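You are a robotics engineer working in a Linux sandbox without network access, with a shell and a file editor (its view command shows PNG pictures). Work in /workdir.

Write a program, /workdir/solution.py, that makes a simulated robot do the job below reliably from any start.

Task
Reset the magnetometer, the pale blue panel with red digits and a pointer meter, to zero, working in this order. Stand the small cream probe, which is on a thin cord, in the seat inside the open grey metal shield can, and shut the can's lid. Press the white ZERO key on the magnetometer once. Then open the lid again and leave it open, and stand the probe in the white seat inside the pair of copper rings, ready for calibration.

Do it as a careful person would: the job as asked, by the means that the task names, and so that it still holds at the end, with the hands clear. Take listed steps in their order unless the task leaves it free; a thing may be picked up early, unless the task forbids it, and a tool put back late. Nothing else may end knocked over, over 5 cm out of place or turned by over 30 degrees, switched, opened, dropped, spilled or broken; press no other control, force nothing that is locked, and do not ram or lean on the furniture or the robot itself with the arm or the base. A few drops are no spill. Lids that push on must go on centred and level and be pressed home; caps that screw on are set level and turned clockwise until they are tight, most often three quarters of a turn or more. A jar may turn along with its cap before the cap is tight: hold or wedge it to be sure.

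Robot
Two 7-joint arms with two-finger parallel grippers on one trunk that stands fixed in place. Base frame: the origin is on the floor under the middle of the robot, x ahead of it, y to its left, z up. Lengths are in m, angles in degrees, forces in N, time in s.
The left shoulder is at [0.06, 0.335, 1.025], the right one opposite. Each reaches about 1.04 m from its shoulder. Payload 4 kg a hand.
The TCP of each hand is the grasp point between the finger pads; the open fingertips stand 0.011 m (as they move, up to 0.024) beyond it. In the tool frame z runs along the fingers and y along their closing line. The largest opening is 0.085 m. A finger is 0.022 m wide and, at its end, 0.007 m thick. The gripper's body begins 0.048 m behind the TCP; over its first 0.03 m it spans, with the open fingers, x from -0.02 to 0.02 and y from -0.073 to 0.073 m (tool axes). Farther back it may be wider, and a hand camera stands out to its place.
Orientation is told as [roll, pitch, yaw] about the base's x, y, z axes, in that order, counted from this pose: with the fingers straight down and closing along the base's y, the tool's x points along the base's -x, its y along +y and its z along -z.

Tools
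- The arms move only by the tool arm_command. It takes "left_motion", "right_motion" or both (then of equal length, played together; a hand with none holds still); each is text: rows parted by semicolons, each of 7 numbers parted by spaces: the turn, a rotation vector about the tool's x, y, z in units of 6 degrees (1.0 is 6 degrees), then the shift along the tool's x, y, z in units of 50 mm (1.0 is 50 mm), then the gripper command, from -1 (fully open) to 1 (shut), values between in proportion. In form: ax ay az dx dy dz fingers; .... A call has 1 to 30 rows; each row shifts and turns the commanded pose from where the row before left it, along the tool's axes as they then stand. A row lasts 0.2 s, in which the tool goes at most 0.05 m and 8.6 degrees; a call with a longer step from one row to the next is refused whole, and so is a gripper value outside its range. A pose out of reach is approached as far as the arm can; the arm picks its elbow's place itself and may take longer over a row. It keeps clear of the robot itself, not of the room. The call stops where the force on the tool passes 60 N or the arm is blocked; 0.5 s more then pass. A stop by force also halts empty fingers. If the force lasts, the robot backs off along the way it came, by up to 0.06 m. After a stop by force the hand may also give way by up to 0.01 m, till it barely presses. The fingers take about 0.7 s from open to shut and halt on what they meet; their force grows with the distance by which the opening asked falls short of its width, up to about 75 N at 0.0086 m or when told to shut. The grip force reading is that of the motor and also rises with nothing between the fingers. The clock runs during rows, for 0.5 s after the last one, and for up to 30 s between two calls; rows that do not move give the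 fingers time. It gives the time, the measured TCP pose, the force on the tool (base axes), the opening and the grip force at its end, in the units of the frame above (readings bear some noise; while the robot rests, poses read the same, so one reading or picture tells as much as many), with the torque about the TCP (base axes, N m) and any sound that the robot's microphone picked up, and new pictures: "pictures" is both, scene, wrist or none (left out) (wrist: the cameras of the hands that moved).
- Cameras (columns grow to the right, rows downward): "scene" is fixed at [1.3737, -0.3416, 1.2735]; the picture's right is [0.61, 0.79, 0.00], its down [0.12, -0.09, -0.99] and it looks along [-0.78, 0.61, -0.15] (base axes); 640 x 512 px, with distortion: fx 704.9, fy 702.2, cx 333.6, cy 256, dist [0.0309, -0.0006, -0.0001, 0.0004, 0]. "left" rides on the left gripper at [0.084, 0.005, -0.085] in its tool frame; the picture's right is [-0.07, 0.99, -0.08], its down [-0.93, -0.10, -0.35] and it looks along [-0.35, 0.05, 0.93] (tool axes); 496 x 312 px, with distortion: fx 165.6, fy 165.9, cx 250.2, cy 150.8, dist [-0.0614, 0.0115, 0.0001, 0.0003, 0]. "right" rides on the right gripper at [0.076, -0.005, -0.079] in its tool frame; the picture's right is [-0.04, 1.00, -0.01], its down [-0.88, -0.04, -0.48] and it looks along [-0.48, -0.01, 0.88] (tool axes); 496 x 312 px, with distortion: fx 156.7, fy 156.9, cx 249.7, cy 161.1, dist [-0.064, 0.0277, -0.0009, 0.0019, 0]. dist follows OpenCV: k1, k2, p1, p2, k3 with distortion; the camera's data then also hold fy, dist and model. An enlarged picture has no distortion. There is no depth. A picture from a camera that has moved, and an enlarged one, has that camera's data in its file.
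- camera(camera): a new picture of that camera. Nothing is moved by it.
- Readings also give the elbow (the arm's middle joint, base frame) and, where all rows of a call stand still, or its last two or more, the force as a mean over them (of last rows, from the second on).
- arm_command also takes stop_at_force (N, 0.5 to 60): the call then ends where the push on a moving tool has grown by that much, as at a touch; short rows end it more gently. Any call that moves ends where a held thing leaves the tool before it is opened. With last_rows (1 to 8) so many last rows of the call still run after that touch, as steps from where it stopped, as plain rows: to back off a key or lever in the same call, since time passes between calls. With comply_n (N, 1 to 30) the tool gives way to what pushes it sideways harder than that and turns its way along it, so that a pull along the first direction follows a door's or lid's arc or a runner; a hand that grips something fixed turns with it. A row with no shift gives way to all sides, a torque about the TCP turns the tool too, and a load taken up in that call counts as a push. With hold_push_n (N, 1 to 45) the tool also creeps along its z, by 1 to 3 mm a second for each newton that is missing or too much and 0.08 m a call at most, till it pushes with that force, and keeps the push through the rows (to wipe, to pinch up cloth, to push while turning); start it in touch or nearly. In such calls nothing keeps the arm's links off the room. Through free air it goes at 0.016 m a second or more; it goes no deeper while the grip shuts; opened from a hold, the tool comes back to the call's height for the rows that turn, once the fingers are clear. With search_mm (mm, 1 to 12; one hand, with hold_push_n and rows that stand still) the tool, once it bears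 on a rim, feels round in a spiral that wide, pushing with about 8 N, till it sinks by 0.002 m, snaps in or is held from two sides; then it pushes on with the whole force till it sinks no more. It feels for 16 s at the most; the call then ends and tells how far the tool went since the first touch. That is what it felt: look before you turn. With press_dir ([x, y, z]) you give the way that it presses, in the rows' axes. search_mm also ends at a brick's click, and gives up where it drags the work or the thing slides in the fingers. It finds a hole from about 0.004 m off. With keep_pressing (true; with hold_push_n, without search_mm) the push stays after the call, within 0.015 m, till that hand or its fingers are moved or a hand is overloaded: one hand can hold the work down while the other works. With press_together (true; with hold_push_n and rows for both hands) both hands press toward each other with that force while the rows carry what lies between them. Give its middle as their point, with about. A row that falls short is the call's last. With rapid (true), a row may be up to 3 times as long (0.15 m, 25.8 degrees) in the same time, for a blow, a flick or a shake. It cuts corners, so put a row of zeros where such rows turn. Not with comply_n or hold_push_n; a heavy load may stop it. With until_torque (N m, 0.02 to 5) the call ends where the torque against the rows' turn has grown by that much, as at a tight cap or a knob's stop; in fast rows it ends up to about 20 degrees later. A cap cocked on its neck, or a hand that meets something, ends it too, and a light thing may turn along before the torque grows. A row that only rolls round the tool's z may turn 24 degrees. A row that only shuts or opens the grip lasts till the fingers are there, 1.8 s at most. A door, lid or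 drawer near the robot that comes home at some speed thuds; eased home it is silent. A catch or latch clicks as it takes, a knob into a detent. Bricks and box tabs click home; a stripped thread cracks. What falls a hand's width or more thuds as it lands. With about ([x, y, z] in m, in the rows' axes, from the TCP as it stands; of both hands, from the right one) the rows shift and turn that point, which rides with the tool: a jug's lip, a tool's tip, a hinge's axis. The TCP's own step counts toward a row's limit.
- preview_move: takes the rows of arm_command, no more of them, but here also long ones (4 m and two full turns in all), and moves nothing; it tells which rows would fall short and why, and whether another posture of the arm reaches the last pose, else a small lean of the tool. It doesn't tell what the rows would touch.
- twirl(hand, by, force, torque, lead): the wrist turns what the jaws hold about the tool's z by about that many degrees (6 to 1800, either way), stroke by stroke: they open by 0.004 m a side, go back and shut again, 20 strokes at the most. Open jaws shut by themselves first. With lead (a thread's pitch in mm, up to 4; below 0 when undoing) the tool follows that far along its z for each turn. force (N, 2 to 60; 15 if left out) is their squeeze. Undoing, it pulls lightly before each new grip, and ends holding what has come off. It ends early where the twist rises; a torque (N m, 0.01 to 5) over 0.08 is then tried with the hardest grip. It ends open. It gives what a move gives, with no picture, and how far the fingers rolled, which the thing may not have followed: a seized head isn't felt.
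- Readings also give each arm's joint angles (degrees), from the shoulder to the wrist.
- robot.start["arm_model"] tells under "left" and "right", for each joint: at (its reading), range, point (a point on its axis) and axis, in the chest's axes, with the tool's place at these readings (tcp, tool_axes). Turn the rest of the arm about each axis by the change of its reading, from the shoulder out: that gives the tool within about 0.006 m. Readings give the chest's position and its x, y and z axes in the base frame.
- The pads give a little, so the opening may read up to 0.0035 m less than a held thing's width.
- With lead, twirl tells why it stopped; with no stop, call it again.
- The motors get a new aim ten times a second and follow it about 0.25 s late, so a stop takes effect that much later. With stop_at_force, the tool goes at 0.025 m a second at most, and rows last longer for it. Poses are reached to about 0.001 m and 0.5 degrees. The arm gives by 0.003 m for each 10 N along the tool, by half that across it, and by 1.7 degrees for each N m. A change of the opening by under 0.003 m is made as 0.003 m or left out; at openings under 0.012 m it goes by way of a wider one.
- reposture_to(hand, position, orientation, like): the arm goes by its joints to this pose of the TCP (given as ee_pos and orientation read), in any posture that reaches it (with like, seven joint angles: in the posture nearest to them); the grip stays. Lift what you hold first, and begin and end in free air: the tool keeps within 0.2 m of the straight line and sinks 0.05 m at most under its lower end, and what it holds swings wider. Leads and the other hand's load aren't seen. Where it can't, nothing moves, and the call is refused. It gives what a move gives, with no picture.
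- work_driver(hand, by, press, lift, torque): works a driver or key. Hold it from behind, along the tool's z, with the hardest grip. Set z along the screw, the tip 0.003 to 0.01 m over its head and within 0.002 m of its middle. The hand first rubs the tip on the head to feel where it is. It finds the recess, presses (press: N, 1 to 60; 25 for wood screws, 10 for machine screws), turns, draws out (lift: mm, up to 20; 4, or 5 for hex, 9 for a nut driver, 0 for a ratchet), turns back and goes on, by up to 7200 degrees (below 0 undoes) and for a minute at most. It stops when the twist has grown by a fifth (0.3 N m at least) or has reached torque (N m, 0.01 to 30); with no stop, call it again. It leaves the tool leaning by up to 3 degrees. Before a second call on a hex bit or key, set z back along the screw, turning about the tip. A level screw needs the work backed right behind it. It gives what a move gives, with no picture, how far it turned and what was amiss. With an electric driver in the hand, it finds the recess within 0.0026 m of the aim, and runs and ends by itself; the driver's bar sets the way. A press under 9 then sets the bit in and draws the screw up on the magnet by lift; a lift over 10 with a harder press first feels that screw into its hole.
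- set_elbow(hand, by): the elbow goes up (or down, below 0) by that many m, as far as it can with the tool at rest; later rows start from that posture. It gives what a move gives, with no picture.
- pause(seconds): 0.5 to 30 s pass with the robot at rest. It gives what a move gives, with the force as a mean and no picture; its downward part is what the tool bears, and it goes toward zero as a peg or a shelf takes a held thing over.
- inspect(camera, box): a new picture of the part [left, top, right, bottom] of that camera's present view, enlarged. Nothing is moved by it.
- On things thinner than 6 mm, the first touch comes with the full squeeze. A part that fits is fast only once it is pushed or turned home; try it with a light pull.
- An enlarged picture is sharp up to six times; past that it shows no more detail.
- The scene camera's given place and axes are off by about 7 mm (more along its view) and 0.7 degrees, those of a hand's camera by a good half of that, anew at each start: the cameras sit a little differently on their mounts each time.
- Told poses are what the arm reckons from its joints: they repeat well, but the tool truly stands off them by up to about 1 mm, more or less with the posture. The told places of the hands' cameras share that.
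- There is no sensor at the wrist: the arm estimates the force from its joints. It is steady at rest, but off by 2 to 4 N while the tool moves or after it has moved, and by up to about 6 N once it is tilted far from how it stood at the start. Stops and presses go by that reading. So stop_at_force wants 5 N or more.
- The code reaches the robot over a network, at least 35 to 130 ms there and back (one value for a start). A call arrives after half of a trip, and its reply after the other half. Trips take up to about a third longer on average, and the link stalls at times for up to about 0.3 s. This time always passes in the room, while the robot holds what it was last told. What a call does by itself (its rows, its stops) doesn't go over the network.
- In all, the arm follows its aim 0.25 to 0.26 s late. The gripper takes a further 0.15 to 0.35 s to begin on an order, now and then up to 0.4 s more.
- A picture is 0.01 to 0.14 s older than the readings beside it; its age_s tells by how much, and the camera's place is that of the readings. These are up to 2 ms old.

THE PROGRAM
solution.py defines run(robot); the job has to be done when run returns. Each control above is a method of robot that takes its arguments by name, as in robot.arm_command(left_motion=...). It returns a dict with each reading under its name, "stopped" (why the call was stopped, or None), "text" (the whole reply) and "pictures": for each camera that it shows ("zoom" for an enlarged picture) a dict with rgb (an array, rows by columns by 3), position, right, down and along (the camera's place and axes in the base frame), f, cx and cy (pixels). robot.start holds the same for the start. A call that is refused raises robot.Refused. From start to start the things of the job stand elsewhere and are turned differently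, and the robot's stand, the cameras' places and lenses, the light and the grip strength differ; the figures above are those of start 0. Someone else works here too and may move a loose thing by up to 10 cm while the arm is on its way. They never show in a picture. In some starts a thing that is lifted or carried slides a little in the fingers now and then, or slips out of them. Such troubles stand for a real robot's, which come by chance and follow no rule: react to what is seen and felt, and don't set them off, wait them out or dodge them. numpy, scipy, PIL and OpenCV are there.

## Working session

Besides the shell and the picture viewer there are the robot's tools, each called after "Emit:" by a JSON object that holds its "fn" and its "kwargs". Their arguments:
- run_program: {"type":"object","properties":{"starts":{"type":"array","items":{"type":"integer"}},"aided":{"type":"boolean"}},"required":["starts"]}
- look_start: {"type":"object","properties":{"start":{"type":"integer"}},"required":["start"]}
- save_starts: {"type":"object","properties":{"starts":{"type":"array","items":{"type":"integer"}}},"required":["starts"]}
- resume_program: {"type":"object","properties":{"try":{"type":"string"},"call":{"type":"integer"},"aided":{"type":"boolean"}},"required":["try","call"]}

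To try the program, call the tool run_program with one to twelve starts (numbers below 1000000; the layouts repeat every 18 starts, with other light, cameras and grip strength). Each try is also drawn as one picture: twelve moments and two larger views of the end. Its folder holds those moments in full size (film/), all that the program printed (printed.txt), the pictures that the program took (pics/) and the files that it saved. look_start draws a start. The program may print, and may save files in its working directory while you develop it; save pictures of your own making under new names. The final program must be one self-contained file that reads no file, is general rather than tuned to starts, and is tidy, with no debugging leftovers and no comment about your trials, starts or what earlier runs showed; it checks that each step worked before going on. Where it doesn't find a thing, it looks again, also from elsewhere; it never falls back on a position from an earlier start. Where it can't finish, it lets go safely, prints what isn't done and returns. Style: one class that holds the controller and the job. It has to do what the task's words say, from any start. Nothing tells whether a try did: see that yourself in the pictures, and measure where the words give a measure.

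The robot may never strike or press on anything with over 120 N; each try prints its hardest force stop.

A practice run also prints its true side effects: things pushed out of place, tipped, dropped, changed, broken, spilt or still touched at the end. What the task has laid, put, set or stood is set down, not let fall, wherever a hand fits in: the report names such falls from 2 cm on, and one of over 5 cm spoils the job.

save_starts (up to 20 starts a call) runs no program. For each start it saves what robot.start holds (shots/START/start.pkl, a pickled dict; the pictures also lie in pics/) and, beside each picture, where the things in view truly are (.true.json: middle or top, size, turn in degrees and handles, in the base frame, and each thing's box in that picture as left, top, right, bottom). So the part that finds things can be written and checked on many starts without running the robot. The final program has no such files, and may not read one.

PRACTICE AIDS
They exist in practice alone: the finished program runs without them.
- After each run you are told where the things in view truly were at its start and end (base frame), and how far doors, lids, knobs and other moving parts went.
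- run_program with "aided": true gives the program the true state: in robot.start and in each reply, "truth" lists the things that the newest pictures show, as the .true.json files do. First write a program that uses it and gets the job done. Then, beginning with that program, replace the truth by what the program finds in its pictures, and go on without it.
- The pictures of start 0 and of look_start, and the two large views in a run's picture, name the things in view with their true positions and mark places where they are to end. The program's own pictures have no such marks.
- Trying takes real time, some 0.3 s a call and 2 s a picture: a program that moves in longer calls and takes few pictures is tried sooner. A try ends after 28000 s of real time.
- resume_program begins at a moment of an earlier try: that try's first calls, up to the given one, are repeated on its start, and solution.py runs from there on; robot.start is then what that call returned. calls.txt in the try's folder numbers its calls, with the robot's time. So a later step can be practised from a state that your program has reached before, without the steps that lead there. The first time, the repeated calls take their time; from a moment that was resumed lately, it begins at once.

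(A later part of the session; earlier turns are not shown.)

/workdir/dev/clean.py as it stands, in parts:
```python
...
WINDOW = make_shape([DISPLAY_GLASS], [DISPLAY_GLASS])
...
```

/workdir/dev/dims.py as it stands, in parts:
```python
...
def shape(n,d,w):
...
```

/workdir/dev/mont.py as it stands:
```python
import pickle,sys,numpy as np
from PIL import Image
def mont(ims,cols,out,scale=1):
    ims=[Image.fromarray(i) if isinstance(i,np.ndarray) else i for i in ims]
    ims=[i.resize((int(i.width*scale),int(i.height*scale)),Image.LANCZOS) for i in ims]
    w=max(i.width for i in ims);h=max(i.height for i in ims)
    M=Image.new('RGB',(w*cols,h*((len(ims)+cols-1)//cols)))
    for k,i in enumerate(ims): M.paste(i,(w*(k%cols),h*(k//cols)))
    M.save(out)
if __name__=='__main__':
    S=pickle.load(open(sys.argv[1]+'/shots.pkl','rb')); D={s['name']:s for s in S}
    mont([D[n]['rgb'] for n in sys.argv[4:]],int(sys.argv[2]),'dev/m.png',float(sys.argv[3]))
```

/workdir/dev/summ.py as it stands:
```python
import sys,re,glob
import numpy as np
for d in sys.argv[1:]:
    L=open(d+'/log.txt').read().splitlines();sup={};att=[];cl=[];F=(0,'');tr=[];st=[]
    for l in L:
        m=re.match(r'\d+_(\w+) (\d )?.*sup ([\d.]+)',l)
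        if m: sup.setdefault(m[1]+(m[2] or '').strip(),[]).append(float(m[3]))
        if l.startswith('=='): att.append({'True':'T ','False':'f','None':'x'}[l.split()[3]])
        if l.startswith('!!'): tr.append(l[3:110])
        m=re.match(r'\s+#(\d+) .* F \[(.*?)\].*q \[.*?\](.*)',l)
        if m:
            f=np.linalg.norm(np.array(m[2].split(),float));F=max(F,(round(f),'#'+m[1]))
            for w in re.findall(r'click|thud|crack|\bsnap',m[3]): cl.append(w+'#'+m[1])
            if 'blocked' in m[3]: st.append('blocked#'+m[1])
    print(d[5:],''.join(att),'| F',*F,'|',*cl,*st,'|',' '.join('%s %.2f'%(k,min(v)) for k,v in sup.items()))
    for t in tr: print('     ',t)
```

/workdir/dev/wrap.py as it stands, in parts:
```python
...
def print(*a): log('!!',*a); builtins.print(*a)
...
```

Emit:
{"fn": "run_program", "kwargs": {"starts": [230,231,232,233,234,235,236,237,238,239], "aided": true}}

```text
start 230: the program ran to its end; ended at 265 s after 170 calls; force stops 0; side effects: none; picture: runs/026_start230/film.png
truly, at the start (base frame, m): fluxgate probe middle [0.733, 0.338, 0.912], turned -48.0 degrees; shield can seat top [0.533, 0.441, 0.909], turned -48.0 degrees; shield can lid middle [0.602, 0.512, 1.014], turned to 105.3 degrees (shut 0.0, open 115.0); magnetometer zero key middle [0.665, 0.619, 0.979], slid to -0.0 (shut 0.0, open 0.002); calibration coil seat top [0.337, 0.614, 0.934], turned -48.0 degrees; radiation counter volts dial middle [0.619, 0.659, 1.2], turned to -75.0 degrees (shut -75.0, open 75.0); radiation counter power switch middle [0.55, 0.744, 1.19], turned to -7.0 degrees (shut -7.0, open 7.0); radiation counter count key middle [0.705, 0.575, 1.19], slid to -0.0 (shut 0.0, open 0.002); magnetometer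 coil dial middle [0.599, 0.681, 0.989], turned to -75.0 degrees (shut -75.0, open 75.0); magnetometer power switch middle [0.543, 0.752, 0.979], turned to 7.0 degrees (shut -7.0, open 7.0)
truly, at the end (base frame, m): fluxgate probe middle [0.339, 0.614, 0.979], turned -50.0 degrees; shield can seat top [0.533, 0.441, 0.909], turned -48.0 degrees; shield can lid middle [0.604, 0.514, 1.012], turned to 107.9 degrees (shut 0.0, open 115.0); magnetometer zero key middle [0.665, 0.619, 0.979], slid to -0.0 (shut 0.0, open 0.002); calibration coil seat top [0.337, 0.614, 0.934], turned -48.0 degrees; probe cord middle [0.533, 0.479, 0.998]; radiation counter count key middle [0.705, 0.575, 1.19], slid to -0.0 (shut 0.0, open 0.002); radiation counter volts dial middle [0.619, 0.659, 1.2], turned to -75.0 degrees (shut -75.0, open 75.0); magnetometer scale key middle [0.705, 0.575, 0.979], slid to -0.0 (shut 0.0, open 0.002); radiation counter power switch middle [0.55, 0.744, 1.19], turned to -7.0 degrees (shut -7.0, open 7.0); magnetometer coil dial middle [0.599, 0.681, 0.989], turned to -75.0 degrees (shut -75.0, open 75.0)
truly, parts that move: shield can lid turns from 0 (shut) to 115 (open) degrees: 105.3 at the start, -0 to 108.4 on the way, 107.9 at the end; magnetometer zero key slides from 0 (shut) to 2 (open) mm: -0 at the start, -0 to -0 on the way, -0 at the end; radiation counter volts dial turns from -75 (shut) to 75 (open) degrees: -75 at the start, -75 to -75 on the way, -75 at the end; radiation counter power switch turns from -7 (shut) to 7 (open) degrees: -7 at the start, -7 to -7 on the way, -7 at the end; radiation counter count key slides from 0 (shut) to 2 (open) mm: -0 at the start, -0 to -0 on the way, -0 at the end; magnetometer coil dial turns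 from -75 (shut) to 75 (open) degrees: -75 at the start, -75 to -75 on the way, -75 at the end; magnetometer power switch turns from -7 (shut) to 7 (open) degrees: 7 at the start, 7 to 7 on the way, 7 at the end; magnetometer scale key slides from 0 (shut) to 2 (open) mm: -0 at the start, -0 to -0 on the way, -0 at the end

start 231: the program ran to its end; ended at 270 s after 170 calls; force stops 0; side effects: none; picture: runs/026_start231/film.png
truly, at the start (base frame, m): fluxgate probe middle [0.711, 0.43, 0.903], turned -42.0 degrees; shield can seat top [0.502, 0.512, 0.9], turned -42.0 degrees; shield can lid middle [0.563, 0.59, 1.007], turned to 104.1 degrees (shut 0.0, open 115.0); magnetometer zero key middle [0.615, 0.703, 0.97], slid to -0.0 (shut 0.0, open 0.002); calibration coil seat top [0.29, 0.665, 0.925], turned -42.0 degrees; radiation counter volts dial middle [0.565, 0.738, 1.192], turned to -75.0 degrees (shut -75.0, open 75.0); radiation counter count key middle [0.659, 0.663, 1.182], slid to -0.0 (shut 0.0, open 0.002); radiation counter power switch middle [0.487, 0.816, 1.182], turned to -7.0 degrees (shut -7.0, open 7.0); magnetometer coil dial middle [0.543, 0.758, 0.98], turned to -75.0 degrees (shut -75.0, open 75.0)
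truly, at the end (base frame, m): fluxgate probe middle [0.29, 0.663, 0.97], turned -43.0 degrees; shield can seat top [0.502, 0.512, 0.9], turned -42.0 degrees; shield can lid middle [0.565, 0.592, 1.004], turned to 107.4 degrees (shut 0.0, open 115.0); magnetometer zero key middle [0.615, 0.703, 0.97], slid to -0.0 (shut 0.0, open 0.002); calibration coil seat top [0.29, 0.665, 0.925], turned -42.0 degrees; probe cord middle [0.497, 0.549, 0.988]; radiation counter count key middle [0.659, 0.663, 1.182], slid to -0.0 (shut 0.0, open 0.002); radiation counter volts dial middle [0.565, 0.738, 1.192], turned to -75.0 degrees (shut -75.0, open 75.0)
truly, parts that move: shield can lid turns from 0 (shut) to 115 (open) degrees: 104.1 at the start, -0 to 107.7 on the way, 107.4 at the end; magnetometer zero key slides from 0 (shut) to 2 (open) mm: -0 at the start, -0 to -0 on the way, -0 at the end; radiation counter volts dial turns from -75 (shut) to 75 (open) degrees: -75 at the start, -75 to -75 on the way, -75 at the end; radiation counter count key slides from 0 (shut) to 2 (open) mm: -0 at the start, -0 to -0 on the way, -0 at the end; radiation counter power switch turns from -7 (shut) to 7 (open) degrees: -7 at the start, -7 to -7 on the way, -7 at the end; magnetometer coil dial turns from -75 (shut) to 75 (open) degrees: -75 at the start, -75 to -75 on the way, -75 at the end; magnetometer scale key slides from 0 (shut) to 2 (open) mm: -0 at the start, -0 to -0 on the way, -0 at the end; magnetometer power switch turns from -7 (shut) to 7 (open) degrees: 7 at the start, 7 to 7 on the way, 7 at the end

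start 232: the program ran to its end; ended at 292 s after 204 calls; force stops 0; side effects: none; picture: runs/026_start232/film.png
truly, at the start (base frame, m): fluxgate probe middle [0.682, 0.46, 0.897], turned -38.0 degrees; shield can seat top [0.467, 0.527, 0.894], turned -38.0 degrees; shield can lid middle [0.527, 0.615, 0.991], turned to 115.0 degrees (shut 0.0, open 115.0); magnetometer zero key middle [0.566, 0.725, 0.964], slid to -0.0 (shut 0.0, open 0.002); calibration coil seat top [0.244, 0.664, 0.919], turned -38.0 degrees; radiation counter volts dial middle [0.514, 0.756, 1.185], turned to -75.0 degrees (shut -75.0, open 75.0); radiation counter count key middle [0.613, 0.688, 1.175], slid to -0.0 (shut 0.0, open 0.002); radiation counter power switch middle [0.431, 0.829, 1.175], turned to -7.0 degrees (shut -7.0, open 7.0); magnetometer coil dial middle [0.49, 0.775, 0.974], turned to -75.0 degrees (shut -75.0, open 75.0); magnetometer scale key middle [0.613, 0.688, 0.964], slid to -0.0 (shut 0.0, open 0.002)
truly, at the end (base frame, m): fluxgate probe middle [0.245, 0.661, 0.964], turned -38.0 degrees; shield can seat top [0.467, 0.527, 0.894], turned -38.0 degrees; shield can lid middle [0.524, 0.611, 0.997], turned to 108.4 degrees (shut 0.0, open 115.0); magnetometer zero key middle [0.566, 0.725, 0.964], slid to -0.0 (shut 0.0, open 0.002); calibration coil seat top [0.244, 0.664, 0.919], turned -38.0 degrees; probe cord middle [0.46, 0.562, 0.981]; radiation counter count key middle [0.613, 0.688, 1.175], slid to -0.0 (shut 0.0, open 0.002); radiation counter volts dial middle [0.514, 0.756, 1.185], turned to -75.0 degrees (shut -75.0, open 75.0)
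truly, parts that move: shield can lid turns from 0 (shut) to 115 (open) degrees: 115 at the start, -0 to 115 on the way, 108.4 at the end; magnetometer zero key slides from 0 (shut) to 2 (open) mm: -0 at the start, -0 to -0 on the way, -0 at the end; radiation counter volts dial turns from -75 (shut) to 75 (open) degrees: -75 at the start, -75 to -75 on the way, -75 at the end; radiation counter count key slides from 0 (shut) to 2 (open) mm: -0 at the start, -0 to -0 on the way, -0 at the end; radiation counter power switch turns from -7 (shut) to 7 (open) degrees: -7 at the start, -7 to -7 on the way, -7 at the end; magnetometer coil dial turns from -75 (shut) to 75 (open) degrees: -75 at the start, -75 to -75 on the way, -75 at the end; magnetometer scale key slides from 0 (shut) to 2 (open) mm: -0 at the start, -0 to -0 on the way, -0 at the end; magnetometer power switch turns from -7 (shut) to 7 (open) degrees: 7 at the start, 7 to 7 on the way, 7 at the end

start 233: the program ran to its end; ended at 277 s after 172 calls; force stops 0; side effects: none; picture: runs/026_start233/film.png
truly, at the start (base frame, m): fluxgate probe middle [0.44, -0.699, 0.909], turned -132.0 degrees; shield can seat top [0.522, -0.489, 0.906], turned -132.0 degrees; shield can lid middle [0.599, -0.549, 1.013], turned to 103.2 degrees (shut 0.0, open 115.0); magnetometer zero key middle [0.713, -0.602, 0.976], slid to -0.0 (shut 0.0, open 0.002); calibration coil seat top [0.674, -0.276, 0.931], turned -132.0 degrees; radiation counter count key middle [0.673, -0.646, 1.187], slid to -0.0 (shut 0.0, open 0.002); radiation counter volts dial middle [0.747, -0.552, 1.197], turned to -75.0 degrees (shut -75.0, open 75.0)
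truly, at the end (base frame, m): fluxgate probe middle [0.672, -0.278, 0.976], turned -133.0 degrees; shield can seat top [0.522, -0.489, 0.906], turned -132.0 degrees; shield can lid middle [0.602, -0.552, 1.009], turned to 108.1 degrees (shut 0.0, open 115.0); magnetometer zero key middle [0.713, -0.602, 0.976], slid to -0.0 (shut 0.0, open 0.002); calibration coil seat top [0.674, -0.276, 0.931], turned -132.0 degrees; probe cord middle [0.559, -0.486, 0.993]; radiation counter volts dial middle [0.747, -0.552, 1.197], turned to -75.0 degrees (shut -75.0, open 75.0); radiation counter count key middle [0.673, -0.646, 1.187], slid to -0.0 (shut 0.0, open 0.002); radiation counter power switch middle [0.825, -0.474, 1.187], turned to -7.0 degrees (shut -7.0, open 7.0); magnetometer coil dial middle [0.768, -0.529, 0.986], turned to -75.0 degrees (shut -75.0, open 75.0); magnetometer scale key middle [0.673, -0.646, 0.976], slid to -0.0 (shut 0.0, open 0.002)
truly, parts that move: shield can lid turns from 0 (shut) to 115 (open) degrees: 103.2 at the start, -0 to 108.6 on the way, 108.1 at the end; magnetometer zero key slides from 0 (shut) to 2 (open) mm: -0 at the start, -0 to -0 on the way, -0 at the end; radiation counter count key slides from 0 (shut) to 2 (open) mm: -0 at the start, -0 to -0 on the way, -0 at the end; radiation counter volts dial turns from -75 (shut) to 75 (open) degrees: -75 at the start, -75 to -75 on the way, -75 at the end; radiation counter power switch turns from -7 (shut) to 7 (open) degrees: -7 at the start, -7 to -7 on the way, -7 at the end; magnetometer coil dial turns from -75 (shut) to 75 (open) degrees: -75 at the start, -75 to -75 on the way, -75 at the end; magnetometer scale key slides from 0 (shut) to 2 (open) mm: -0 at the start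, -0 to -0 on the way, -0 at the end; magnetometer power switch turns from -7 (shut) to 7 (open) degrees: 7 at the start, 7 to 7 on the way, 7 at the end

start 234: the program ran to its end; ended at 272 s after 170 calls; force stops 0; side effects: none; picture: runs/026_start234/film.png
truly, at the start (base frame, m): fluxgate probe middle [0.723, 0.449, 0.902], turned -40.0 degrees; shield can seat top [0.511, 0.522, 0.899], turned -40.0 degrees; shield can lid middle [0.571, 0.606, 0.999], turned to 111.7 degrees (shut 0.0, open 115.0); magnetometer zero key middle [0.615, 0.718, 0.969], slid to -0.0 (shut 0.0, open 0.002); calibration coil seat top [0.292, 0.665, 0.924], turned -40.0 degrees; radiation counter volts dial middle [0.564, 0.75, 1.19], turned to -75.0 degrees (shut -75.0, open 75.0); radiation counter power switch middle [0.483, 0.825, 1.18], turned to -7.0 degrees (shut -7.0, open 7.0); radiation counter count key middle [0.661, 0.679, 1.18], slid to -0.0 (shut 0.0, open 0.002); magnetometer coil dial middle [0.541, 0.769, 0.979], turned to -75.0 degrees (shut -75.0, open 75.0)
truly, at the end (base frame, m): fluxgate probe middle [0.292, 0.665, 0.969], turned -41.0 degrees; shield can seat top [0.511, 0.522, 0.899], turned -40.0 degrees; shield can lid middle [0.57, 0.604, 1.002], turned to 107.9 degrees (shut 0.0, open 115.0); magnetometer zero key middle [0.615, 0.718, 0.969], slid to -0.0 (shut 0.0, open 0.002); calibration coil seat top [0.292, 0.665, 0.924], turned -40.0 degrees; probe cord middle [0.504, 0.558, 0.988]; radiation counter count key middle [0.661, 0.679, 1.18], slid to -0.0 (shut 0.0, open 0.002); radiation counter volts dial middle [0.564, 0.75, 1.19], turned to -75.0 degrees (shut -75.0, open 75.0)
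truly, parts that move: shield can lid turns from 0 (shut) to 115 (open) degrees: 111.7 at the start, -0 to 111.8 on the way, 107.9 at the end; magnetometer zero key slides from 0 (shut) to 2 (open) mm: -0 at the start, -0 to -0 on the way, -0 at the end; radiation counter volts dial turns from -75 (shut) to 75 (open) degrees: -75 at the start, -75 to -75 on the way, -75 at the end; radiation counter power switch turns from -7 (shut) to 7 (open) degrees: -7 at the start, -7 to -7 on the way, -7 at the end; radiation counter count key slides from 0 (shut) to 2 (open) mm: -0 at the start, -0 to -0 on the way, -0 at the end; magnetometer coil dial turns from -75 (shut) to 75 (open) degrees: -75 at the start, -75 to -75 on the way, -75 at the end; magnetometer scale key slides from 0 (shut) to 2 (open) mm: -0 at the start, -0 to -0 on the way, -0 at the end; magnetometer power switch turns from -7 (shut) to 7 (open) degrees: 7 at the start, 7 to 7 on the way, 7 at the end

start 235: the program ran to its end; ended at 267 s after 170 calls; force stops 0; side effects: none; picture: runs/026_start235/film.png
truly, at the start (base frame, m): fluxgate probe middle [0.729, 0.433, 0.897], turned -42.0 degrees; shield can seat top [0.519, 0.515, 0.894], turned -42.0 degrees; shield can lid middle [0.581, 0.594, 0.999], turned to 106.0 degrees (shut 0.0, open 115.0); magnetometer zero key middle [0.632, 0.706, 0.964], slid to -0.0 (shut 0.0, open 0.002); calibration coil seat top [0.307, 0.668, 0.919], turned -42.0 degrees; radiation counter volts dial middle [0.582, 0.74, 1.185], turned to -75.0 degrees (shut -75.0, open 75.0); radiation counter count key middle [0.676, 0.666, 1.175], slid to -0.0 (shut 0.0, open 0.002); radiation counter power switch middle [0.504, 0.818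, 1.175], turned to -7.0 degrees (shut -7.0, open 7.0)
truly, at the end (base frame, m): fluxgate probe middle [0.308, 0.666, 0.964], turned -45.0 degrees; shield can seat top [0.519, 0.515, 0.894], turned -42.0 degrees; shield can lid middle [0.584, 0.598, 0.992], turned to 113.3 degrees (shut 0.0, open 115.0); magnetometer zero key middle [0.632, 0.706, 0.964], slid to -0.0 (shut 0.0, open 0.002); calibration coil seat top [0.307, 0.668, 0.919], turned -42.0 degrees; probe cord middle [0.514, 0.552, 0.982]; radiation counter count key middle [0.676, 0.666, 1.175], slid to -0.0 (shut 0.0, open 0.002); radiation counter volts dial middle [0.582, 0.74, 1.185], turned to -75.0 degrees (shut -75.0, open 75.0)
truly, parts that move: shield can lid turns from 0 (shut) to 115 (open) degrees: 106 at the start, -0 to 113.3 on the way, 113.3 at the end; magnetometer zero key slides from 0 (shut) to 2 (open) mm: -0 at the start, -0 to -0 on the way, -0 at the end; radiation counter volts dial turns from -75 (shut) to 75 (open) degrees: -75 at the start, -75 to -75 on the way, -75 at the end; radiation counter count key slides from 0 (shut) to 2 (open) mm: -0 at the start, -0 to -0 on the way, -0 at the end; radiation counter power switch turns from -7 (shut) to 7 (open) degrees: -7 at the start, -7 to -7 on the way, -7 at the end; magnetometer scale key slides from 0 (shut) to 2 (open) mm: -0 at the start, -0 to -0 on the way, -0 at the end; magnetometer coil dial turns from -75 (shut) to 75 (open) degrees: -75 at the start, -75 to -75 on the way, -75 at the end; magnetometer power switch turns from -7 (shut) to 7 (open) degrees: 7 at the start, 7 to 7 on the way, 7 at the end
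Trouble: the lid's tab slipped out of the fingers

start 236: the program ran to its end; ended at 267 s after 170 calls; force stops 0; side effects: none; picture: runs/026_start236/film.png
truly, at the start (base frame, m): fluxgate probe middle [0.777, 0.306, 0.903], turned -50.0 degrees; shield can seat top [0.581, 0.416, 0.9], turned -50.0 degrees; shield can lid middle [0.655, 0.487, 1.001], turned to 110.3 degrees (shut 0.0, open 115.0); magnetometer zero key middle [0.719, 0.589, 0.97], slid to -0.0 (shut 0.0, open 0.002); calibration coil seat top [0.392, 0.596, 0.925], turned -50.0 degrees; radiation counter volts dial middle [0.674, 0.63, 1.192], turned to -75.0 degrees (shut -75.0, open 75.0); radiation counter power switch middle [0.608, 0.718, 1.182], turned to -7.0 degrees (shut -7.0, open 7.0); radiation counter count key middle [0.757, 0.543, 1.182], slid to -0.0 (shut 0.0, open 0.002); magnetometer coil dial middle [0.655, 0.653, 0.98], turned to -75.0 degrees (shut -75.0, open 75.0)
truly, at the end (base frame, m): fluxgate probe middle [0.392, 0.593, 0.97], turned -52.0 degrees; shield can seat top [0.581, 0.416, 0.9], turned -50.0 degrees; shield can lid middle [0.654, 0.486, 1.004], turned to 107.6 degrees (shut 0.0, open 115.0); magnetometer zero key middle [0.719, 0.589, 0.97], slid to -0.0 (shut 0.0, open 0.002); calibration coil seat top [0.392, 0.596, 0.925], turned -50.0 degrees; probe cord middle [0.582, 0.452, 0.988]; radiation counter volts dial middle [0.674, 0.63, 1.192], turned to -75.0 degrees (shut -75.0, open 75.0); radiation counter count key middle [0.757, 0.543, 1.182], slid to -0.0 (shut 0.0, open 0.002); radiation counter power switch middle [0.608, 0.718, 1.182], turned to -7.0 degrees (shut -7.0, open 7.0); magnetometer coil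 dial middle [0.655, 0.653, 0.98], turned to -75.0 degrees (shut -75.0, open 75.0); magnetometer scale key middle [0.757, 0.543, 0.97], slid to -0.0 (shut 0.0, open 0.002)
truly, parts that move: shield can lid turns from 0 (shut) to 115 (open) degrees: 110.3 at the start, 0 to 110.4 on the way, 107.6 at the end; magnetometer zero key slides from 0 (shut) to 2 (open) mm: -0 at the start, -0 to -0 on the way, -0 at the end; radiation counter volts dial turns from -75 (shut) to 75 (open) degrees: -75 at the start, -75 to -75 on the way, -75 at the end; radiation counter power switch turns from -7 (shut) to 7 (open) degrees: -7 at the start, -7 to -7 on the way, -7 at the end; radiation counter count key slides from 0 (shut) to 2 (open) mm: -0 at the start, -0 to -0 on the way, -0 at the end; magnetometer coil dial turns from -75 (shut) to 75 (open) degrees: -75 at the start, -75 to -75 on the way, -75 at the end; magnetometer scale key slides from 0 (shut) to 2 (open) mm: -0 at the start, -0 to -0 on the way, -0 at the end; magnetometer power switch turns from -7 (shut) to 7 (open) degrees: 7 at the start, 7 to 7 on the way, 7 at the end

start 237: the program ran to its end; ended at 290 s after 183 calls; force stops 0; side effects: none; picture: runs/026_start237/film.png
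truly, at the start (base frame, m): fluxgate probe middle [0.751, -0.324, 0.906], turned -96.0 degrees; shield can lid middle [0.796, -0.111, 1.003], turned to 111.3 degrees (shut 0.0, open 115.0); magnetometer zero key middle [0.913, -0.084, 0.973], slid to -0.0 (shut 0.0, open 0.002); calibration coil seat top [0.689, 0.154, 0.928], turned -96.0 degrees
truly, at the end (base frame, m): fluxgate probe middle [0.689, 0.155, 0.973], turned -98.0 degrees; shield can seat top [0.693, -0.107, 0.903], turned -96.0 degrees; shield can lid middle [0.795, -0.11, 1.005], turned to 109.0 degrees (shut 0.0, open 115.0); magnetometer zero key middle [0.913, -0.084, 0.973], slid to -0.0 (shut 0.0, open 0.002); calibration coil seat top [0.689, 0.154, 0.928], turned -96.0 degrees; lead castle lid middle [0.623, -0.583, 0.964], turned to -0.0 degrees (shut 0.0, open 105.0); alloy absorber middle [0.505, -0.878, 0.899], turned -135.0 degrees
truly, parts that move: shield can lid turns from 0 (shut) to 115 (open) degrees: 111.3 at the start, -0 to 111.5 on the way, 109 at the end; magnetometer zero key slides from 0 (shut) to 2 (open) mm: -0 at the start, -0 to -0 on the way, -0 at the end; lead castle lid turns from 0 (shut) to 105 (open) degrees: -0 at the start, -0 to -0 on the way, -0 at the end; radiation counter count key slides from 0 (shut) to 2 (open) mm: -0 at the start, -0 to -0 on the way, -0 at the end; radiation counter volts dial turns from -75 (shut) to 75 (open) degrees: -75 at the start, -75 to -75 on the way, -75 at the end; magnetometer scale key slides from 0 (shut) to 2 (open) mm: -0 at the start, -0 to -0 on the way, -0 at the end; magnetometer coil dial turns from -75 (shut) to 75 (open) degrees: -75 at the start, -75 to -75 on the way, -75 at the end; radiation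 counter power switch turns from -7 (shut) to 7 (open) degrees: -7 at the start, -7 to -7 on the way, -7 at the end

start 238: the program ran to its end; ended at 111 s after 47 calls; force stops 0; side effects: none; picture: runs/026_start238/film.png
truly, at the start (base frame, m): fluxgate probe middle [0.699, 0.402, 0.911], turned -42.0 degrees; shield can seat top [0.489, 0.483, 0.908], turned -42.0 degrees; shield can lid middle [0.552, 0.564, 1.011], turned to 108.9 degrees (shut 0.0, open 115.0); magnetometer zero key middle [0.602, 0.674, 0.978], slid to -0.0 (shut 0.0, open 0.002); calibration coil seat top [0.276, 0.635, 0.933], turned -42.0 degrees; radiation counter volts dial middle [0.552, 0.709, 1.2], turned to -75.0 degrees (shut -75.0, open 75.0); radiation counter count key middle [0.646, 0.634, 1.19], slid to -0.0 (shut 0.0, open 0.002)
truly, at the end (base frame, m): fluxgate probe middle [0.699, 0.402, 0.911], turned -42.0 degrees; shield can seat top [0.489, 0.483, 0.908], turned -42.0 degrees; shield can lid middle [0.552, 0.564, 1.011], turned to 108.9 degrees (shut 0.0, open 115.0); magnetometer zero key middle [0.602, 0.674, 0.978], slid to -0.0 (shut 0.0, open 0.002); calibration coil seat top [0.276, 0.635, 0.933], turned -42.0 degrees; radiation counter count key middle [0.646, 0.634, 1.19], slid to -0.0 (shut 0.0, open 0.002); radiation counter volts dial middle [0.552, 0.709, 1.2], turned to -75.0 degrees (shut -75.0, open 75.0); magnetometer scale key middle [0.646, 0.634, 0.978], slid to -0.0 (shut 0.0, open 0.002)
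truly, parts that move: shield can lid turns from 0 (shut) to 115 (open) degrees: 108.9 at the start, 108.9 to 108.9 on the way, 108.9 at the end; magnetometer zero key slides from 0 (shut) to 2 (open) mm: -0 at the start, -0 to -0 on the way, -0 at the end; radiation counter volts dial turns from -75 (shut) to 75 (open) degrees: -75 at the start, -75 to -75 on the way, -75 at the end; radiation counter count key slides from 0 (shut) to 2 (open) mm: -0 at the start, -0 to -0 on the way, -0 at the end; magnetometer scale key slides from 0 (shut) to 2 (open) mm: -0 at the start, -0 to -0 on the way, -0 at the end; magnetometer coil dial turns from -75 (shut) to 75 (open) degrees: -75 at the start, -75 to -75 on the way, -75 at the end; magnetometer power switch turns from -7 (shut) to 7 (open) degrees: 7 at the start, 7 to 7 on the way, 7 at the end; radiation counter power switch turns from -7 (shut) to 7 (open) degrees: -7 at the start, -7 to -7 on the way, -7 at the end
Trouble: the arm fell short of a pose
Trouble: the coil is not seen
Trouble: the coil is not seen
Trouble: stopped in row 10 (left hand): the arm was blocked (hand on something outside); the commanded pose is now the measured one
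Not done: finding the rings and the can; finding the magnetometer; seeing that the lid is open; standing the probe in the can; shutting the lid; pressing ZERO; opening the lid again; standing the probe between the rings; seeing that the lid has stayed open

start 239: the program crashed; ended at 62 s after 35 calls; force stops 0; side effects: none; picture: runs/026_start239/film.png
truly, at the start (base frame, m): fluxgate probe middle [0.804, -0.231, 0.899], turned -91.0 degrees; shield can seat top [0.727, -0.021, 0.896], turned -91.0 degrees; shield can lid middle [0.826, -0.014, 1.001], turned to 106.2 degrees (shut 0.0, open 115.0); magnetometer zero key middle [0.944, 0.022, 0.966], slid to -0.0 (shut 0.0, open 0.002); calibration coil seat top [0.699, 0.24, 0.921], turned -91.0 degrees; lead absorber middle [0.591, -0.72, 0.892], turned 126.0 degrees; alloy absorber middle [0.623, -0.697, 0.892], turned 126.0 degrees
truly, at the end (base frame, m): fluxgate probe middle [0.804, -0.231, 0.899], turned -91.0 degrees; shield can seat top [0.727, -0.021, 0.896], turned -91.0 degrees; shield can lid middle [0.826, -0.014, 1.001], turned to 106.2 degrees (shut 0.0, open 115.0); magnetometer zero key middle [0.944, 0.022, 0.966], slid to -0.0 (shut 0.0, open 0.002); calibration coil seat top [0.699, 0.24, 0.921], turned -91.0 degrees; lead absorber middle [0.591, -0.72, 0.892], turned 126.0 degrees; alloy absorber middle [0.623, -0.697, 0.892], turned 126.0 degrees; absorber stand middle [0.607, -0.708, 0.86], turned 126.0 degrees
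truly, parts that move: shield can lid turns from 0 (shut) to 115 (open) degrees: 106.2 at the start, 106.2 to 106.2 on the way, 106.2 at the end; magnetometer zero key slides from 0 (shut) to 2 (open) mm: -0 at the start, -0 to -0 on the way, -0 at the end; lead castle lid turns from 0 (shut) to 105 (open) degrees: -0 at the start, -0 to -0 on the way, -0 at the end; radiation counter count key slides from 0 (shut) to 2 (open) mm: -0 at the start, -0 to -0 on the way, -0 at the end; radiation counter volts dial turns from -75 (shut) to 75 (open) degrees: -75 at the start, -75 to -75 on the way, -75 at the end; magnetometer scale key slides from 0 (shut) to 2 (open) mm: -0 at the start, -0 to -0 on the way, -0 at the end; magnetometer coil dial turns from -75 (shut) to 75 (open) degrees: -75 at the start, -75 to -75 on the way, -75 at the end; magnetometer power switch turns from -7 (shut) to 7 (open) degrees: 7 at the start, 7 to 7 on the way, 7 at the end
Trouble: the magnetometer is not seen
Traceback (most recent call last):
  File "solution.py", line 1342, in run
    _J[0]=Dev(_R(robot));_J[0].run()
                         ~~~~~~~~~^^
  File "solution.py", line 699, in run
    if not any(self.attempt(step, retries) for retries in range(attempts)):
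           ~~~^^^^^^^^^^^^^^^^^^^^^^^^^^^^^^^^^^^^^^^^^^^^^^^^^^^^^^^^^^^^
  File "solution.py", line 699, in <genexpr>
    if not any(self.attempt(step, retries) for retries in range(attempts)):
               ~~~~~~~~~~~~^^^^^^^^^^^^^^^
  File "solution.py", line 1334, in attempt
    r=super().attempt(step,retries);log('== attempt',retries,r,'t',s.reading['clock']);return r
  File "solution.py", line 709, in attempt
    return action()
  File "solution.py", line 984, in find_magnetometer
    *self.sweep([0.15, 0, -0.15], 0.15, 0.14, 45)]
     ~~~~~~~~~~^^^^^^^^^^^^^^^^^^^^^^^^^^^^^^^^^^
  File "solution.py", line 948, in sweep
    self.look_at(place(self.bench(), (along, back, height)), 0, lean, 0.42)
    ~~~~~~~~~~~~^^^^^^^^^^^^^^^^^^^^^^^^^^^^^^^^^^^^^^^^^^^^^^^^^^^^^^^^^^^
  File "solution.py", line 906, in look_at
    pose = pose @ shift(*-self.mounts[self.hand][:3, 3])
                          ~~~~~~~~~~~^^^^^^^^^^^
KeyError: None
```

```bash
cd /workdir && python3 dev/summ.py runs/026_* | cut -c1-200; sed -E 's/ +/ /g; s/moved \[[^]]*\]//' runs/026_start238/log.txt | cut -c1-130 | head -24; echo; grep -v "^   #" runs/026_start239/log.txt | sed -E 's/ +/ /g' | cut -c1-130; sed -n '/def survey/,/def find_mag/p' src/f_job.py
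```

```text
026_start230 T T T T fT T fT T T x | F 15 #89 | click#89 click#107 | pads1 0.96 COIL2 0.68 CAN2 0.79 LID 0.72 CAN1 0.84 WINDOW2 0.98 loc2 0.96 loc1 0.99 PROBE2 0.85 KEYS2 0.92 COIL1 0.78
026_start231 T T T T fT T fT T T x | F 16 #89 | click#89 click#107 | pads1 0.96 COIL2 0.73 CAN2 0.76 LID 0.73 CAN1 0.83 WINDOW2 0.93 loc2 0.95 loc1 0.95 PROBE2 0.89 KEYS2 0.90 COIL1 0.89
026_start232 T T T T fT T fT T T x | F 12 #88 | click#88 click#106 | pads1 0.96 COIL2 0.79 CAN2 0.69 LID 0.76 CAN1 0.82 WINDOW2 0.73 loc2 0.90 loc1 0.95 PROBE2 0.80 KEYS2 0.92 COIL1 0.83
026_start233 T T T T fT T fT T T x | F 20 #91 | click#91 click#109 | pads1 0.97 COIL2 0.63 CAN2 0.68 LID 0.68 CAN1 0.73 WINDOW2 0.54 loc2 0.90 loc1 0.95 PROBE2 0.86 KEYS2 0.89 COIL1 0.82
026_start234 T T T T fT T fT T T x | F 12 #89 | click#89 click#107 | pads1 0.96 COIL2 0.78 CAN2 0.79 LID 0.78 CAN1 0.76 WINDOW2 0.98 loc2 0.92 loc1 0.77 PROBE2 0.51 KEYS2 0.91 COIL1 0.79
026_start235 T T T T fT T xT T T x | F 20 #89 | click#89 click#107 | pads1 0.96 COIL2 0.80 CAN2 0.72 LID 0.65 CAN1 0.85 WINDOW2 0.78 loc2 0.95 loc1 0.97 PROBE2 0.80 KEYS2 0.89 COIL1 0.86
      Trouble: the lid's tab slipped out of the fingers
026_start236 T T T T fT T fT T T x | F 9 #132 | click#87 click#105 | pads1 0.98 COIL2 0.76 CAN2 0.77 LID 0.76 CAN1 0.82 WINDOW2 0.95 loc2 0.94 loc1 0.99 PROBE2 0.88 KEYS2 0.93 COIL1 0.84
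026_start237 T T T T fT T fT T T x | F 22 #95 | click#95 click#113 | pads1 0.96 COIL2 0.76 CAN2 0.63 LID 0.71 CAN1 0.79 WINDOW2 0.96 loc2 0.92 loc1 0.99 PROBE2 0.82 KEYS2 0.86 COIL1 0.88
026_start238 xxxxx | F 42 #6 | blocked#43 | pads1 0.96 COIL2 0.16
      Trouble: the arm fell short of a pose
      Trouble: the coil is not seen
      Trouble: the coil is not seen
      Trouble: stopped in row 10 (left hand): the arm was blocked (hand on something outside); the commanded pose
      Not done: finding the rings and the can; finding the magnetometer; seeing that the lid is open; standing th
026_start239 T x | F 4 #3 | | pads1 0.93 COIL2 0.68 CAN2 0.58 LID 0.59 CAN1 0.83 WINDOW2 0.49
      Trouble: the magnetometer is not seen
 #1 t8 l [ 62.5 -142.9 286.7] F [ 1 -1 -1] w85.1 q [ 2 -15 2 102 0 58 1] 108.9
 #3 t16 r [ 512.3 -639.9 287.1] F [ 0 0 -2] w85.1 q [ 0 -16 1 102 -1 58 2] 108.9
spot_coil [378.2 27.8 -42. ] [ 0. 0. -33.9]
spot_can [104.5 324.9 -75. ] [ 0. 0. -33.9]
 #5 t25 l [ 26.4 192.6 147. ] F [-10 -40 9] w84.0 q [-15 22 21 92 -34 32 39] 108.9
!! Trouble: the arm fell short of a pose
 #6 t25 l [ 26.4 192.8 146.9] F [-10 -40 9] w84.0 q [-15 22 21 92 -34 31 39] 108.9
 #7 t27 l [ 16.4 186.5 169.3] F [ 1 -3 -4] w85.5 q [-18 20 20 90 -34 37 41] 108.9
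 #8 t30 l [ 62. -143.1 286.8] F [ 0 0 -2] w85.1 q [ 0 -16 1 102 0 58 1] 108.9
 #9 t31 l [ 62.8 -142.8 287.7] F [-1 -1 -2] w85.1 q [ 0 -15 2 102 0 58 1] 108.9
== attempt 0 None t 30.9
 #10 t33 l [-16.6 -54.9 286.8] F [-1 -1 -1] w85.1 q [ 0 -12 24 99 -11 60 27] 108.9
 #12 t35 r [ 432.8 -551.9 286.8] F [ 1 -1 -1] w85.1 q [ 1 -12 -21 99 10 60 -25] 108.9
spot_coil [483.7 100.4 -53. ] [ -0. -0. -96.9]
spot_can [357. 302.7 -86. ] [ -0. -0. -96.9]
 #14 t45 l [203.1 135.8 116.6] F [ 0 -1 -2] w85.1 q [-16 45 23 58 -57 79 93] 108.9
016_pads 1 [203.9 133. 110.9] [167.1 -10.1 60.4] sup 0.96 
 #17 t48 l [344.2 100. 201.4] F [ 0 -1 -2] w85.1 q [-12 46 17 52 -70 73 87] 108.9
 #19 t50 l [302.5 28.1 188.3] F [ 0 0 -2] w85.1 q [ -1 36 24 61 -52 74 77] 108.9
020_COIL 2 [498.6 93.4 -55.9] [ 0. 0. -91.] sup 0.19 
!! Trouble: the coil is not seen
 #21 t51 l [302.5 28.1 188.1] F [ 0 0 -2] w85.1 q [ -1 36 24 61 -52 74 78] 108.9
 #22 t52 l [277.5 30.8 218.2] F [ 0 0 -2] w85.1 q [ -3 34 24 60 -51 78 77] 108.9
 #23 t56 l [ 62.3 -142.7 287. ] F [-1 0 -1] w85.1 q [ 9 -16 7 103 4 58 -3] 108.9

spot_coil [-259.4 -29.4 19. ] [ 0. 0. -0.4]
spot_can [ 5.1 -0. -6. ] [ 0. 0. -0.4]
007_pads 1 [ 2.1 -138.6 199.9] [-104.4 -103.8 -37.7] sup 0.93 moved [-4.6 -0.6 6.5]
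011_COIL 2 [-261.2 -31.4 26. ] [-0. 0. -0.2] sup 0.68 moved [-1.8 -2. 7. ]
spot_can [-4. -0.7 -7. ] [-0. 0. -0.2]
020_CAN 2 [-2.3 -0.9 -1.1] [-0. 0. 0.1] sup 0.58 moved [ 1.7 -0.2 6. ]
020_LID [-1.7 51.7 60.9] [-104.9 -0.1 0.1] sup 0.59 106.2
021_CAN 1 [-12.7 -10.1 26.6] [-0. 0. 0.1] sup 0.83 moved [-10.4 -9.2 27.6]
== attempt 0 True t 41.3
spot_magnetometer [-34.8 210.4 77.9] [-0. 0. 0.1]
031_WINDOW 2 [-48.9 219.4 66.8] [-0. 0. -0.3] sup 0.49 moved [-14.1 9.1 -11.1]
!! Trouble: the magnetometer is not seen
== attempt 0 None t 62.2
    def survey(self):
        """Find the coil and the can from afar, then measure them; each attempt adds views from new places."""
        self.rest()
        for hand in SHOULDERS:
            self.straighten(hand, 0.13 * np.sin(2 * self.retries))
            self.overviews.append(self.glance(hand))
        coil = spot_coil(self.overviews)
        self.poses = {"coil": coil, "can": spot_can(self.overviews, coil)}
        self.attend(coil)
        self.locate("coil", COIL, (0, 0, 0), 0.11, 0.4, 0.04)
        self.attend(self.poses["can"])
        self.poses["can"] = spot_can(self.overviews + self.sweep([-0.11, 0.11]), self.poses["coil"])
        views = self.locate("can", CAN, (0, 0.04, 0.06), 0.13, 0.36, 0.03)
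        self.poses["lid"] = fit_lid(views, self.poses["can"])[0].pose
        self.align_scene("can", CAN, 0.04)
        self.grounds["scene"] = bench_colour(self.lenses["scene"], self.bench())
        self.trace = self.poses["can"]
        return True

    def find_magnetometer(self):
```

```bash
cd /workdir && sed -n '1,/^def bench_colour/p' src/d_find.py; cat dev/t_coarse.py; ls shots | wc -l; python3 - <<'E'
import cv2,numpy as np,glob
fs=sorted(glob.glob('runs/026_start238/pics/*.png'))[:4];print(fs)
ims=[cv2.imread(f) for f in fs];ims=[cv2.resize(i,(i.shape[1]*312//i.shape[0],312)) for i in ims]
cv2.imwrite('dev/m.png',np.hstack(ims))
E
```

```text
# ---------------------------------------------------------------- finding things roughly

def ramp(values, low, high):
    return np.clip((values - low) / (high - low), 0, 1).astype(np.float32)


def hues(view):
    """Log red over green and log green over blue, counted from the picture's prevailing cast."""
    red, green, blue = np.log(blur(view.image, 0.7) + 15).transpose(2, 0, 1)
    lit = green > np.median(green)
    return [hue - np.median(hue[lit]) for hue in (red - green, green - blue)]


def tint_score(views, tints, points, offsets):
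    """How much of a colour lies at the points, for each offset; views that agree count the most."""
    shares = (sample(tint, project(view, offsets[..., None, :] + points)).mean(axis=-1)
              for view, tint in zip(views, tints))
    return sum(np.log(np.maximum(share, 0) + 0.2) for share in shares)


def spot_coil(views):
    """Where the pair of copper rings stands, anywhere in front of the robot."""
    copper = [ramp(red, 0.1, 0.22) * ramp(red + yellow, 0.3, 0.55) for red, yellow in map(hues, views)]
    ridges = functools.cache(lambda size: [2 * (blur(tint, size) - blur(tint, 4 * size)) for tint in copper])
    rings, edges = ring_points(0.095, 16), edge_scorer(views, COIL)

    def score(pose, offsets, size):
        return tint_score(views, ridges(size), place(pose, rings), offsets)

    def settle(pose):
        for stride, size in ((0.012, 4), (0.006, 2), (0.003, 2)):
            turned = [pose @ turn("z", 500 * stride * step) for step in range(-2, 3)]
            pose = best_pose(score, turned, cube(3 * stride, stride), size)
        return pose

    def best(poses):
        return max(map(settle, poses), key=lambda pose: (score(pose, NO_SHIFT, 2) + edges(pose, NO_SHIFT, 0.008))[0])

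    cells = grid(span(-0.1, 1.1, 0.035), span(-1.1, 1.1, 0.035), span(0.85, 1.03, 0.03)).reshape(-1, 3)
    rough = best(best_pose(score, [turn("z", yaw)], cells, 6) for yaw in range(-172, 0, 15))
    return best(rough @ shift(x, 0, z) for x in (-RING_GAP, 0, RING_GAP) for z in (-0.04, 0, 0.04))


def spot_can(views, coil):
    """Where the can stands on the same bench as the coil."""
    offsets = grid(span(-0.05, 0.05, 0.007), span(-0.15, 0.15, 0.007), (-0.008, 0, 0.008)).reshape(-1, 3)
    offsets = offsets @ coil[:3, :3].T
    poses = [coil @ shift(side * along, 0, CAN_OVER_BENCH - COIL_OVER_BENCH)
             for side in (-1, 1) for along in span(0.2, 0.6, 0.1)]
    return best_pose(edge_scorer(views, CAN), poses, offsets, 0.006)


def spot_magnetometer(views, can):
    """Where the panel with the red digits and the blue key is."""
    tints = [hues(view) for view in views]
    digits = [blur(ramp(red - yellow, 0.2, 0.6) * ramp(red, 0.3, 0.6), 2.5) for red, yellow in tints]
    blue = [blur(ramp(red + yellow, -0.5, -0.8), 3) for red, yellow in tints]
    text = DISPLAY + grid(span(-0.075, 0.075, 0.025), [0], [0]).reshape(-1, 3)

    def score(pose, offsets, _):
        return (tint_score(views, digits, place(pose, text), offsets)
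                + 0.5 * tint_score(views, blue, place(pose, [BLUE_KEY]), offsets))

    offsets = grid(span(-0.6, 0.6, 0.008), span(0.1, 0.45, 0.008), span(0, 0.3, 0.008)).reshape(-1, 3)
    pose = best_pose(score, [can], offsets @ can[:3, :3].T, None)
    lit = [sample(tint, project(view, place(pose, text))).mean() > 0.2 for view, tint in zip(views, digits)]
    if sum(lit) < 2:
        raise RuntimeError("the red digits are not seen")
    return pose


def bench_colour(view, bench):
from util import *
for f in('a_geom','b_shapes','c_see','d_find'): exec(open(f'src/{f}.py').read())
none=solids([slab(.01,.01,-5,-4)],np.eye(4))
for s in sorted(int(x) for x in os.listdir('shots')):
    if len(sys.argv)>1 and str(s) not in sys.argv: continue
    st=pickle.load(open(f'shots/{s}/start.pkl','rb'));T={}
    for f in glob.glob(f'shots/{s}/pics/*.true.json'): T.update({t['name']:t for t in json.load(open(f))['things']})
    M=bench(T,True);V=[make_view(p,np.eye(4),none) for p in st['pictures'].values()];t=time.time()
    c=spot_coil(V);t1=time.time();e=step_between(M@shift(-.26,-.03,.025),c);k=spot_can(V,c);e2=step_between(M,k)
    print(s,np.round(e[:3]*1000),'%.1f'%np.degrees(e[5]),np.round(e2[:3]*1000),'t %.1f %.1f'%(t1-t,time.time()-t1))
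78
['runs/026_start238/pics/000_left.png', 'runs/026_start238/pics/000_right.png', 'runs/026_start238/pics/000_scene.png', 'runs/026_start238/pics/003_left.png']
```

View /workdir/dev/m.png

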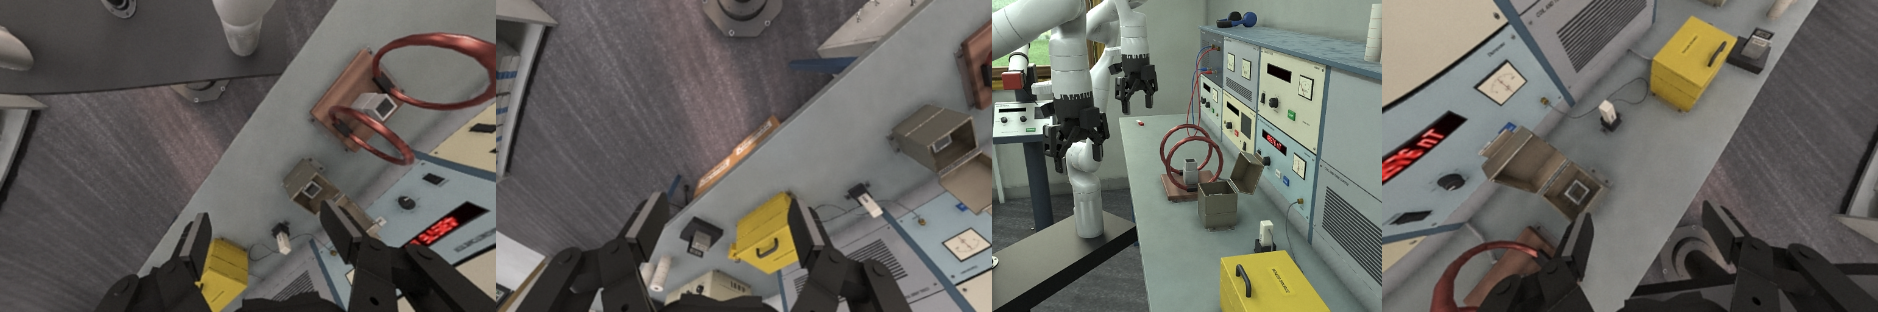

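```bash
cd /workdir && cat dev/util.py | head -40; ls runs/026_start238/pics | head -12 | tr '\n' ' '; cat runs/026_start238/pics/003_left.json | tr -d ' \n' | cut -c1-400; python3 -c "
import cv2,numpy as np
cv2.imwrite('dev/m.png',np.vstack([cv2.resize(cv2.imread(f),(900,330)) for f in ['runs/026_start239/031_WINDOW.jpg']+__import__('glob').glob('runs/026_start233/*WINDOW.jpg')]))"
```

```text
import pickle,sys,json,os,glob,time
sys.path.insert(0,'/workdir/dev')
from mont import mont
import numpy as np, cv2
np.set_printoptions(precision=2,suppress=True,linewidth=200)
from scipy.optimize import least_squares
REF={('shield can seat','top'):(0,0,0),('shield can lid','pivot'):(0,.052,.062),('calibration coil seat','top'):(-.26,-.03,.025),('magnetometer zero key','handles'):(-.045,.215,.07),('magnetometer zero key','centre'):(-.045,.2175,.07),('magnetometer scale key','handles'):(.015,.215,.07),('radiation counter count key','handles'):(.015,.215,.281)}
def bench(T,probe=False):
    ref=dict(REF)
    if probe: ref[('fluxgate probe','centre')]=(.21,.08,.003)
    P=np.array([v for k,v in ref.items() if k[0] in T],float);Q=np.array([np.ravel(T[k[0]][k[1]]) for k in ref if k[0] in T])
    a,b=P-P.mean(0),Q-Q.mean(0); th=np.arctan2((a[:,0]*b[:,1]-a[:,1]*b[:,0]).sum(),(a[:,:2]*b[:,:2]).sum())
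    M=np.eye(4);M[:2,:2]=[[np.cos(th),-np.sin(th)],[np.sin(th),np.cos(th)]];M[:3,3]=Q.mean(0)-M[:3,:3]@P.mean(0);return M
def draw(G,view,items,z=2):
    im=cv2.resize(view.image.astype(np.uint8),None,fx=z,fy=z,interpolation=cv2.INTER_CUBIC)
    for shape,pose in items:
        p,_=G['seen_edges'](view,shape,pose)
        for u in G['project'](view,p): cv2.circle(im,tuple(np.round(((u+.5)*z-.5)*8).astype(int)),9,(0,255,0),-1,cv2.LINE_AA,3)
    return im
000_left.json 000_left.png 000_right.json 000_right.png 000_scene.json 000_scene.png 003_left.json 003_left.png 006_right.json 006_right.png 015_left.json 015_left.png {"position":[0.4601,0.3381,1.3077],"right":[-0.105,-0.9945,-0.0009],"down":[-0.9639,0.1021,-0.2461],"along":[0.2449,-0.025,-0.9692],"f":159.7,"cx":256.3,"cy":157.7,"fy":159.6,"dist":[-0.0674,0.0284,-0.0013,0.0003,0],"model":"radial","age_s":0.018}
```

View /workdir/dev/m.png

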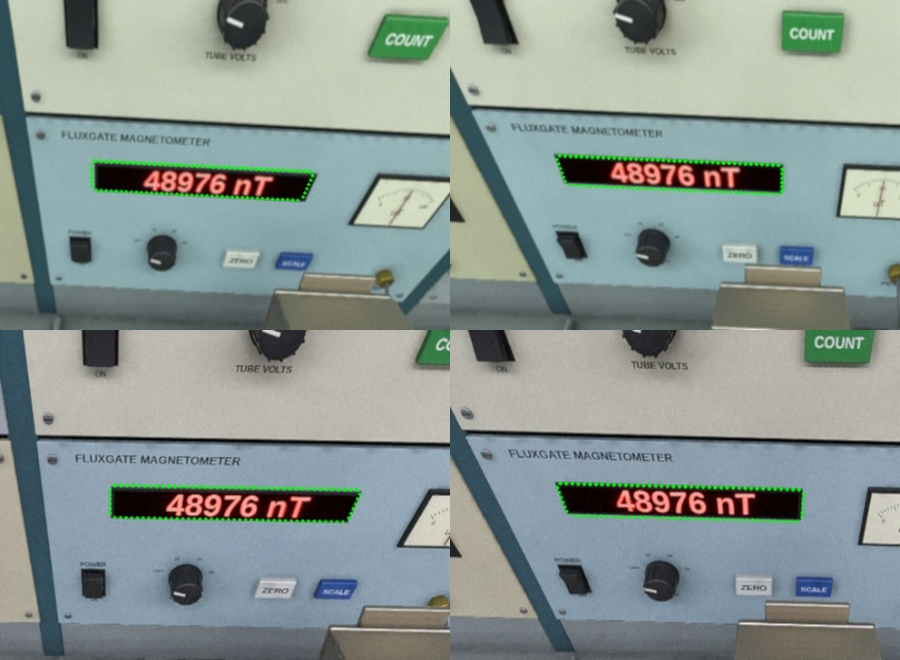

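Emit:
{"fn": "save_starts", "kwargs": {"starts": [300,301,302,303,304,305,306,307,308,309,310,311,312,313,314,315,316,317,318,238]}}

```text
shots/300: start.pkl, pics/000_scene.true.json, pics/000_right.true.json, pics/000_left.true.json
shots/301: start.pkl, pics/000_scene.true.json, pics/000_right.true.json, pics/000_left.true.json
shots/302: start.pkl, pics/000_scene.true.json, pics/000_right.true.json, pics/000_left.true.json
shots/303: start.pkl, pics/000_scene.true.json, pics/000_right.true.json, pics/000_left.true.json
shots/304: start.pkl, pics/000_scene.true.json, pics/000_right.true.json, pics/000_left.true.json
shots/305: start.pkl, pics/000_scene.true.json, pics/000_right.true.json, pics/000_left.true.json
shots/306: start.pkl, pics/000_scene.true.json, pics/000_right.true.json, pics/000_left.true.json
shots/307: start.pkl, pics/000_scene.true.json, pics/000_right.true.json, pics/000_left.true.json
shots/308: start.pkl, pics/000_scene.true.json, pics/000_right.true.json, pics/000_left.true.json
shots/309: start.pkl, pics/000_scene.true.json, pics/000_right.true.json, pics/000_left.true.json
shots/310: start.pkl, pics/000_scene.true.json, pics/000_right.true.json, pics/000_left.true.json
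shots/311: start.pkl, pics/000_scene.true.json, pics/000_right.true.json, pics/000_left.true.json
shots/312: start.pkl, pics/000_scene.true.json, pics/000_right.true.json, pics/000_left.true.json
shots/313: start.pkl, pics/000_scene.true.json, pics/000_right.true.json, pics/000_left.true.json
shots/314: start.pkl, pics/000_scene.true.json, pics/000_right.true.json, pics/000_left.true.json
shots/315: start.pkl, pics/000_scene.true.json, pics/000_right.true.json, pics/000_left.true.json
shots/316: start.pkl, pics/000_scene.true.json, pics/000_right.true.json, pics/000_left.true.json
shots/317: start.pkl, pics/000_scene.true.json, pics/000_right.true.json, pics/000_left.true.json
shots/318: start.pkl, pics/000_scene.true.json, pics/000_right.true.json, pics/000_left.true.json
shots/238: start.pkl, pics/000_scene.true.json, pics/000_right.true.json, pics/000_left.true.json
```

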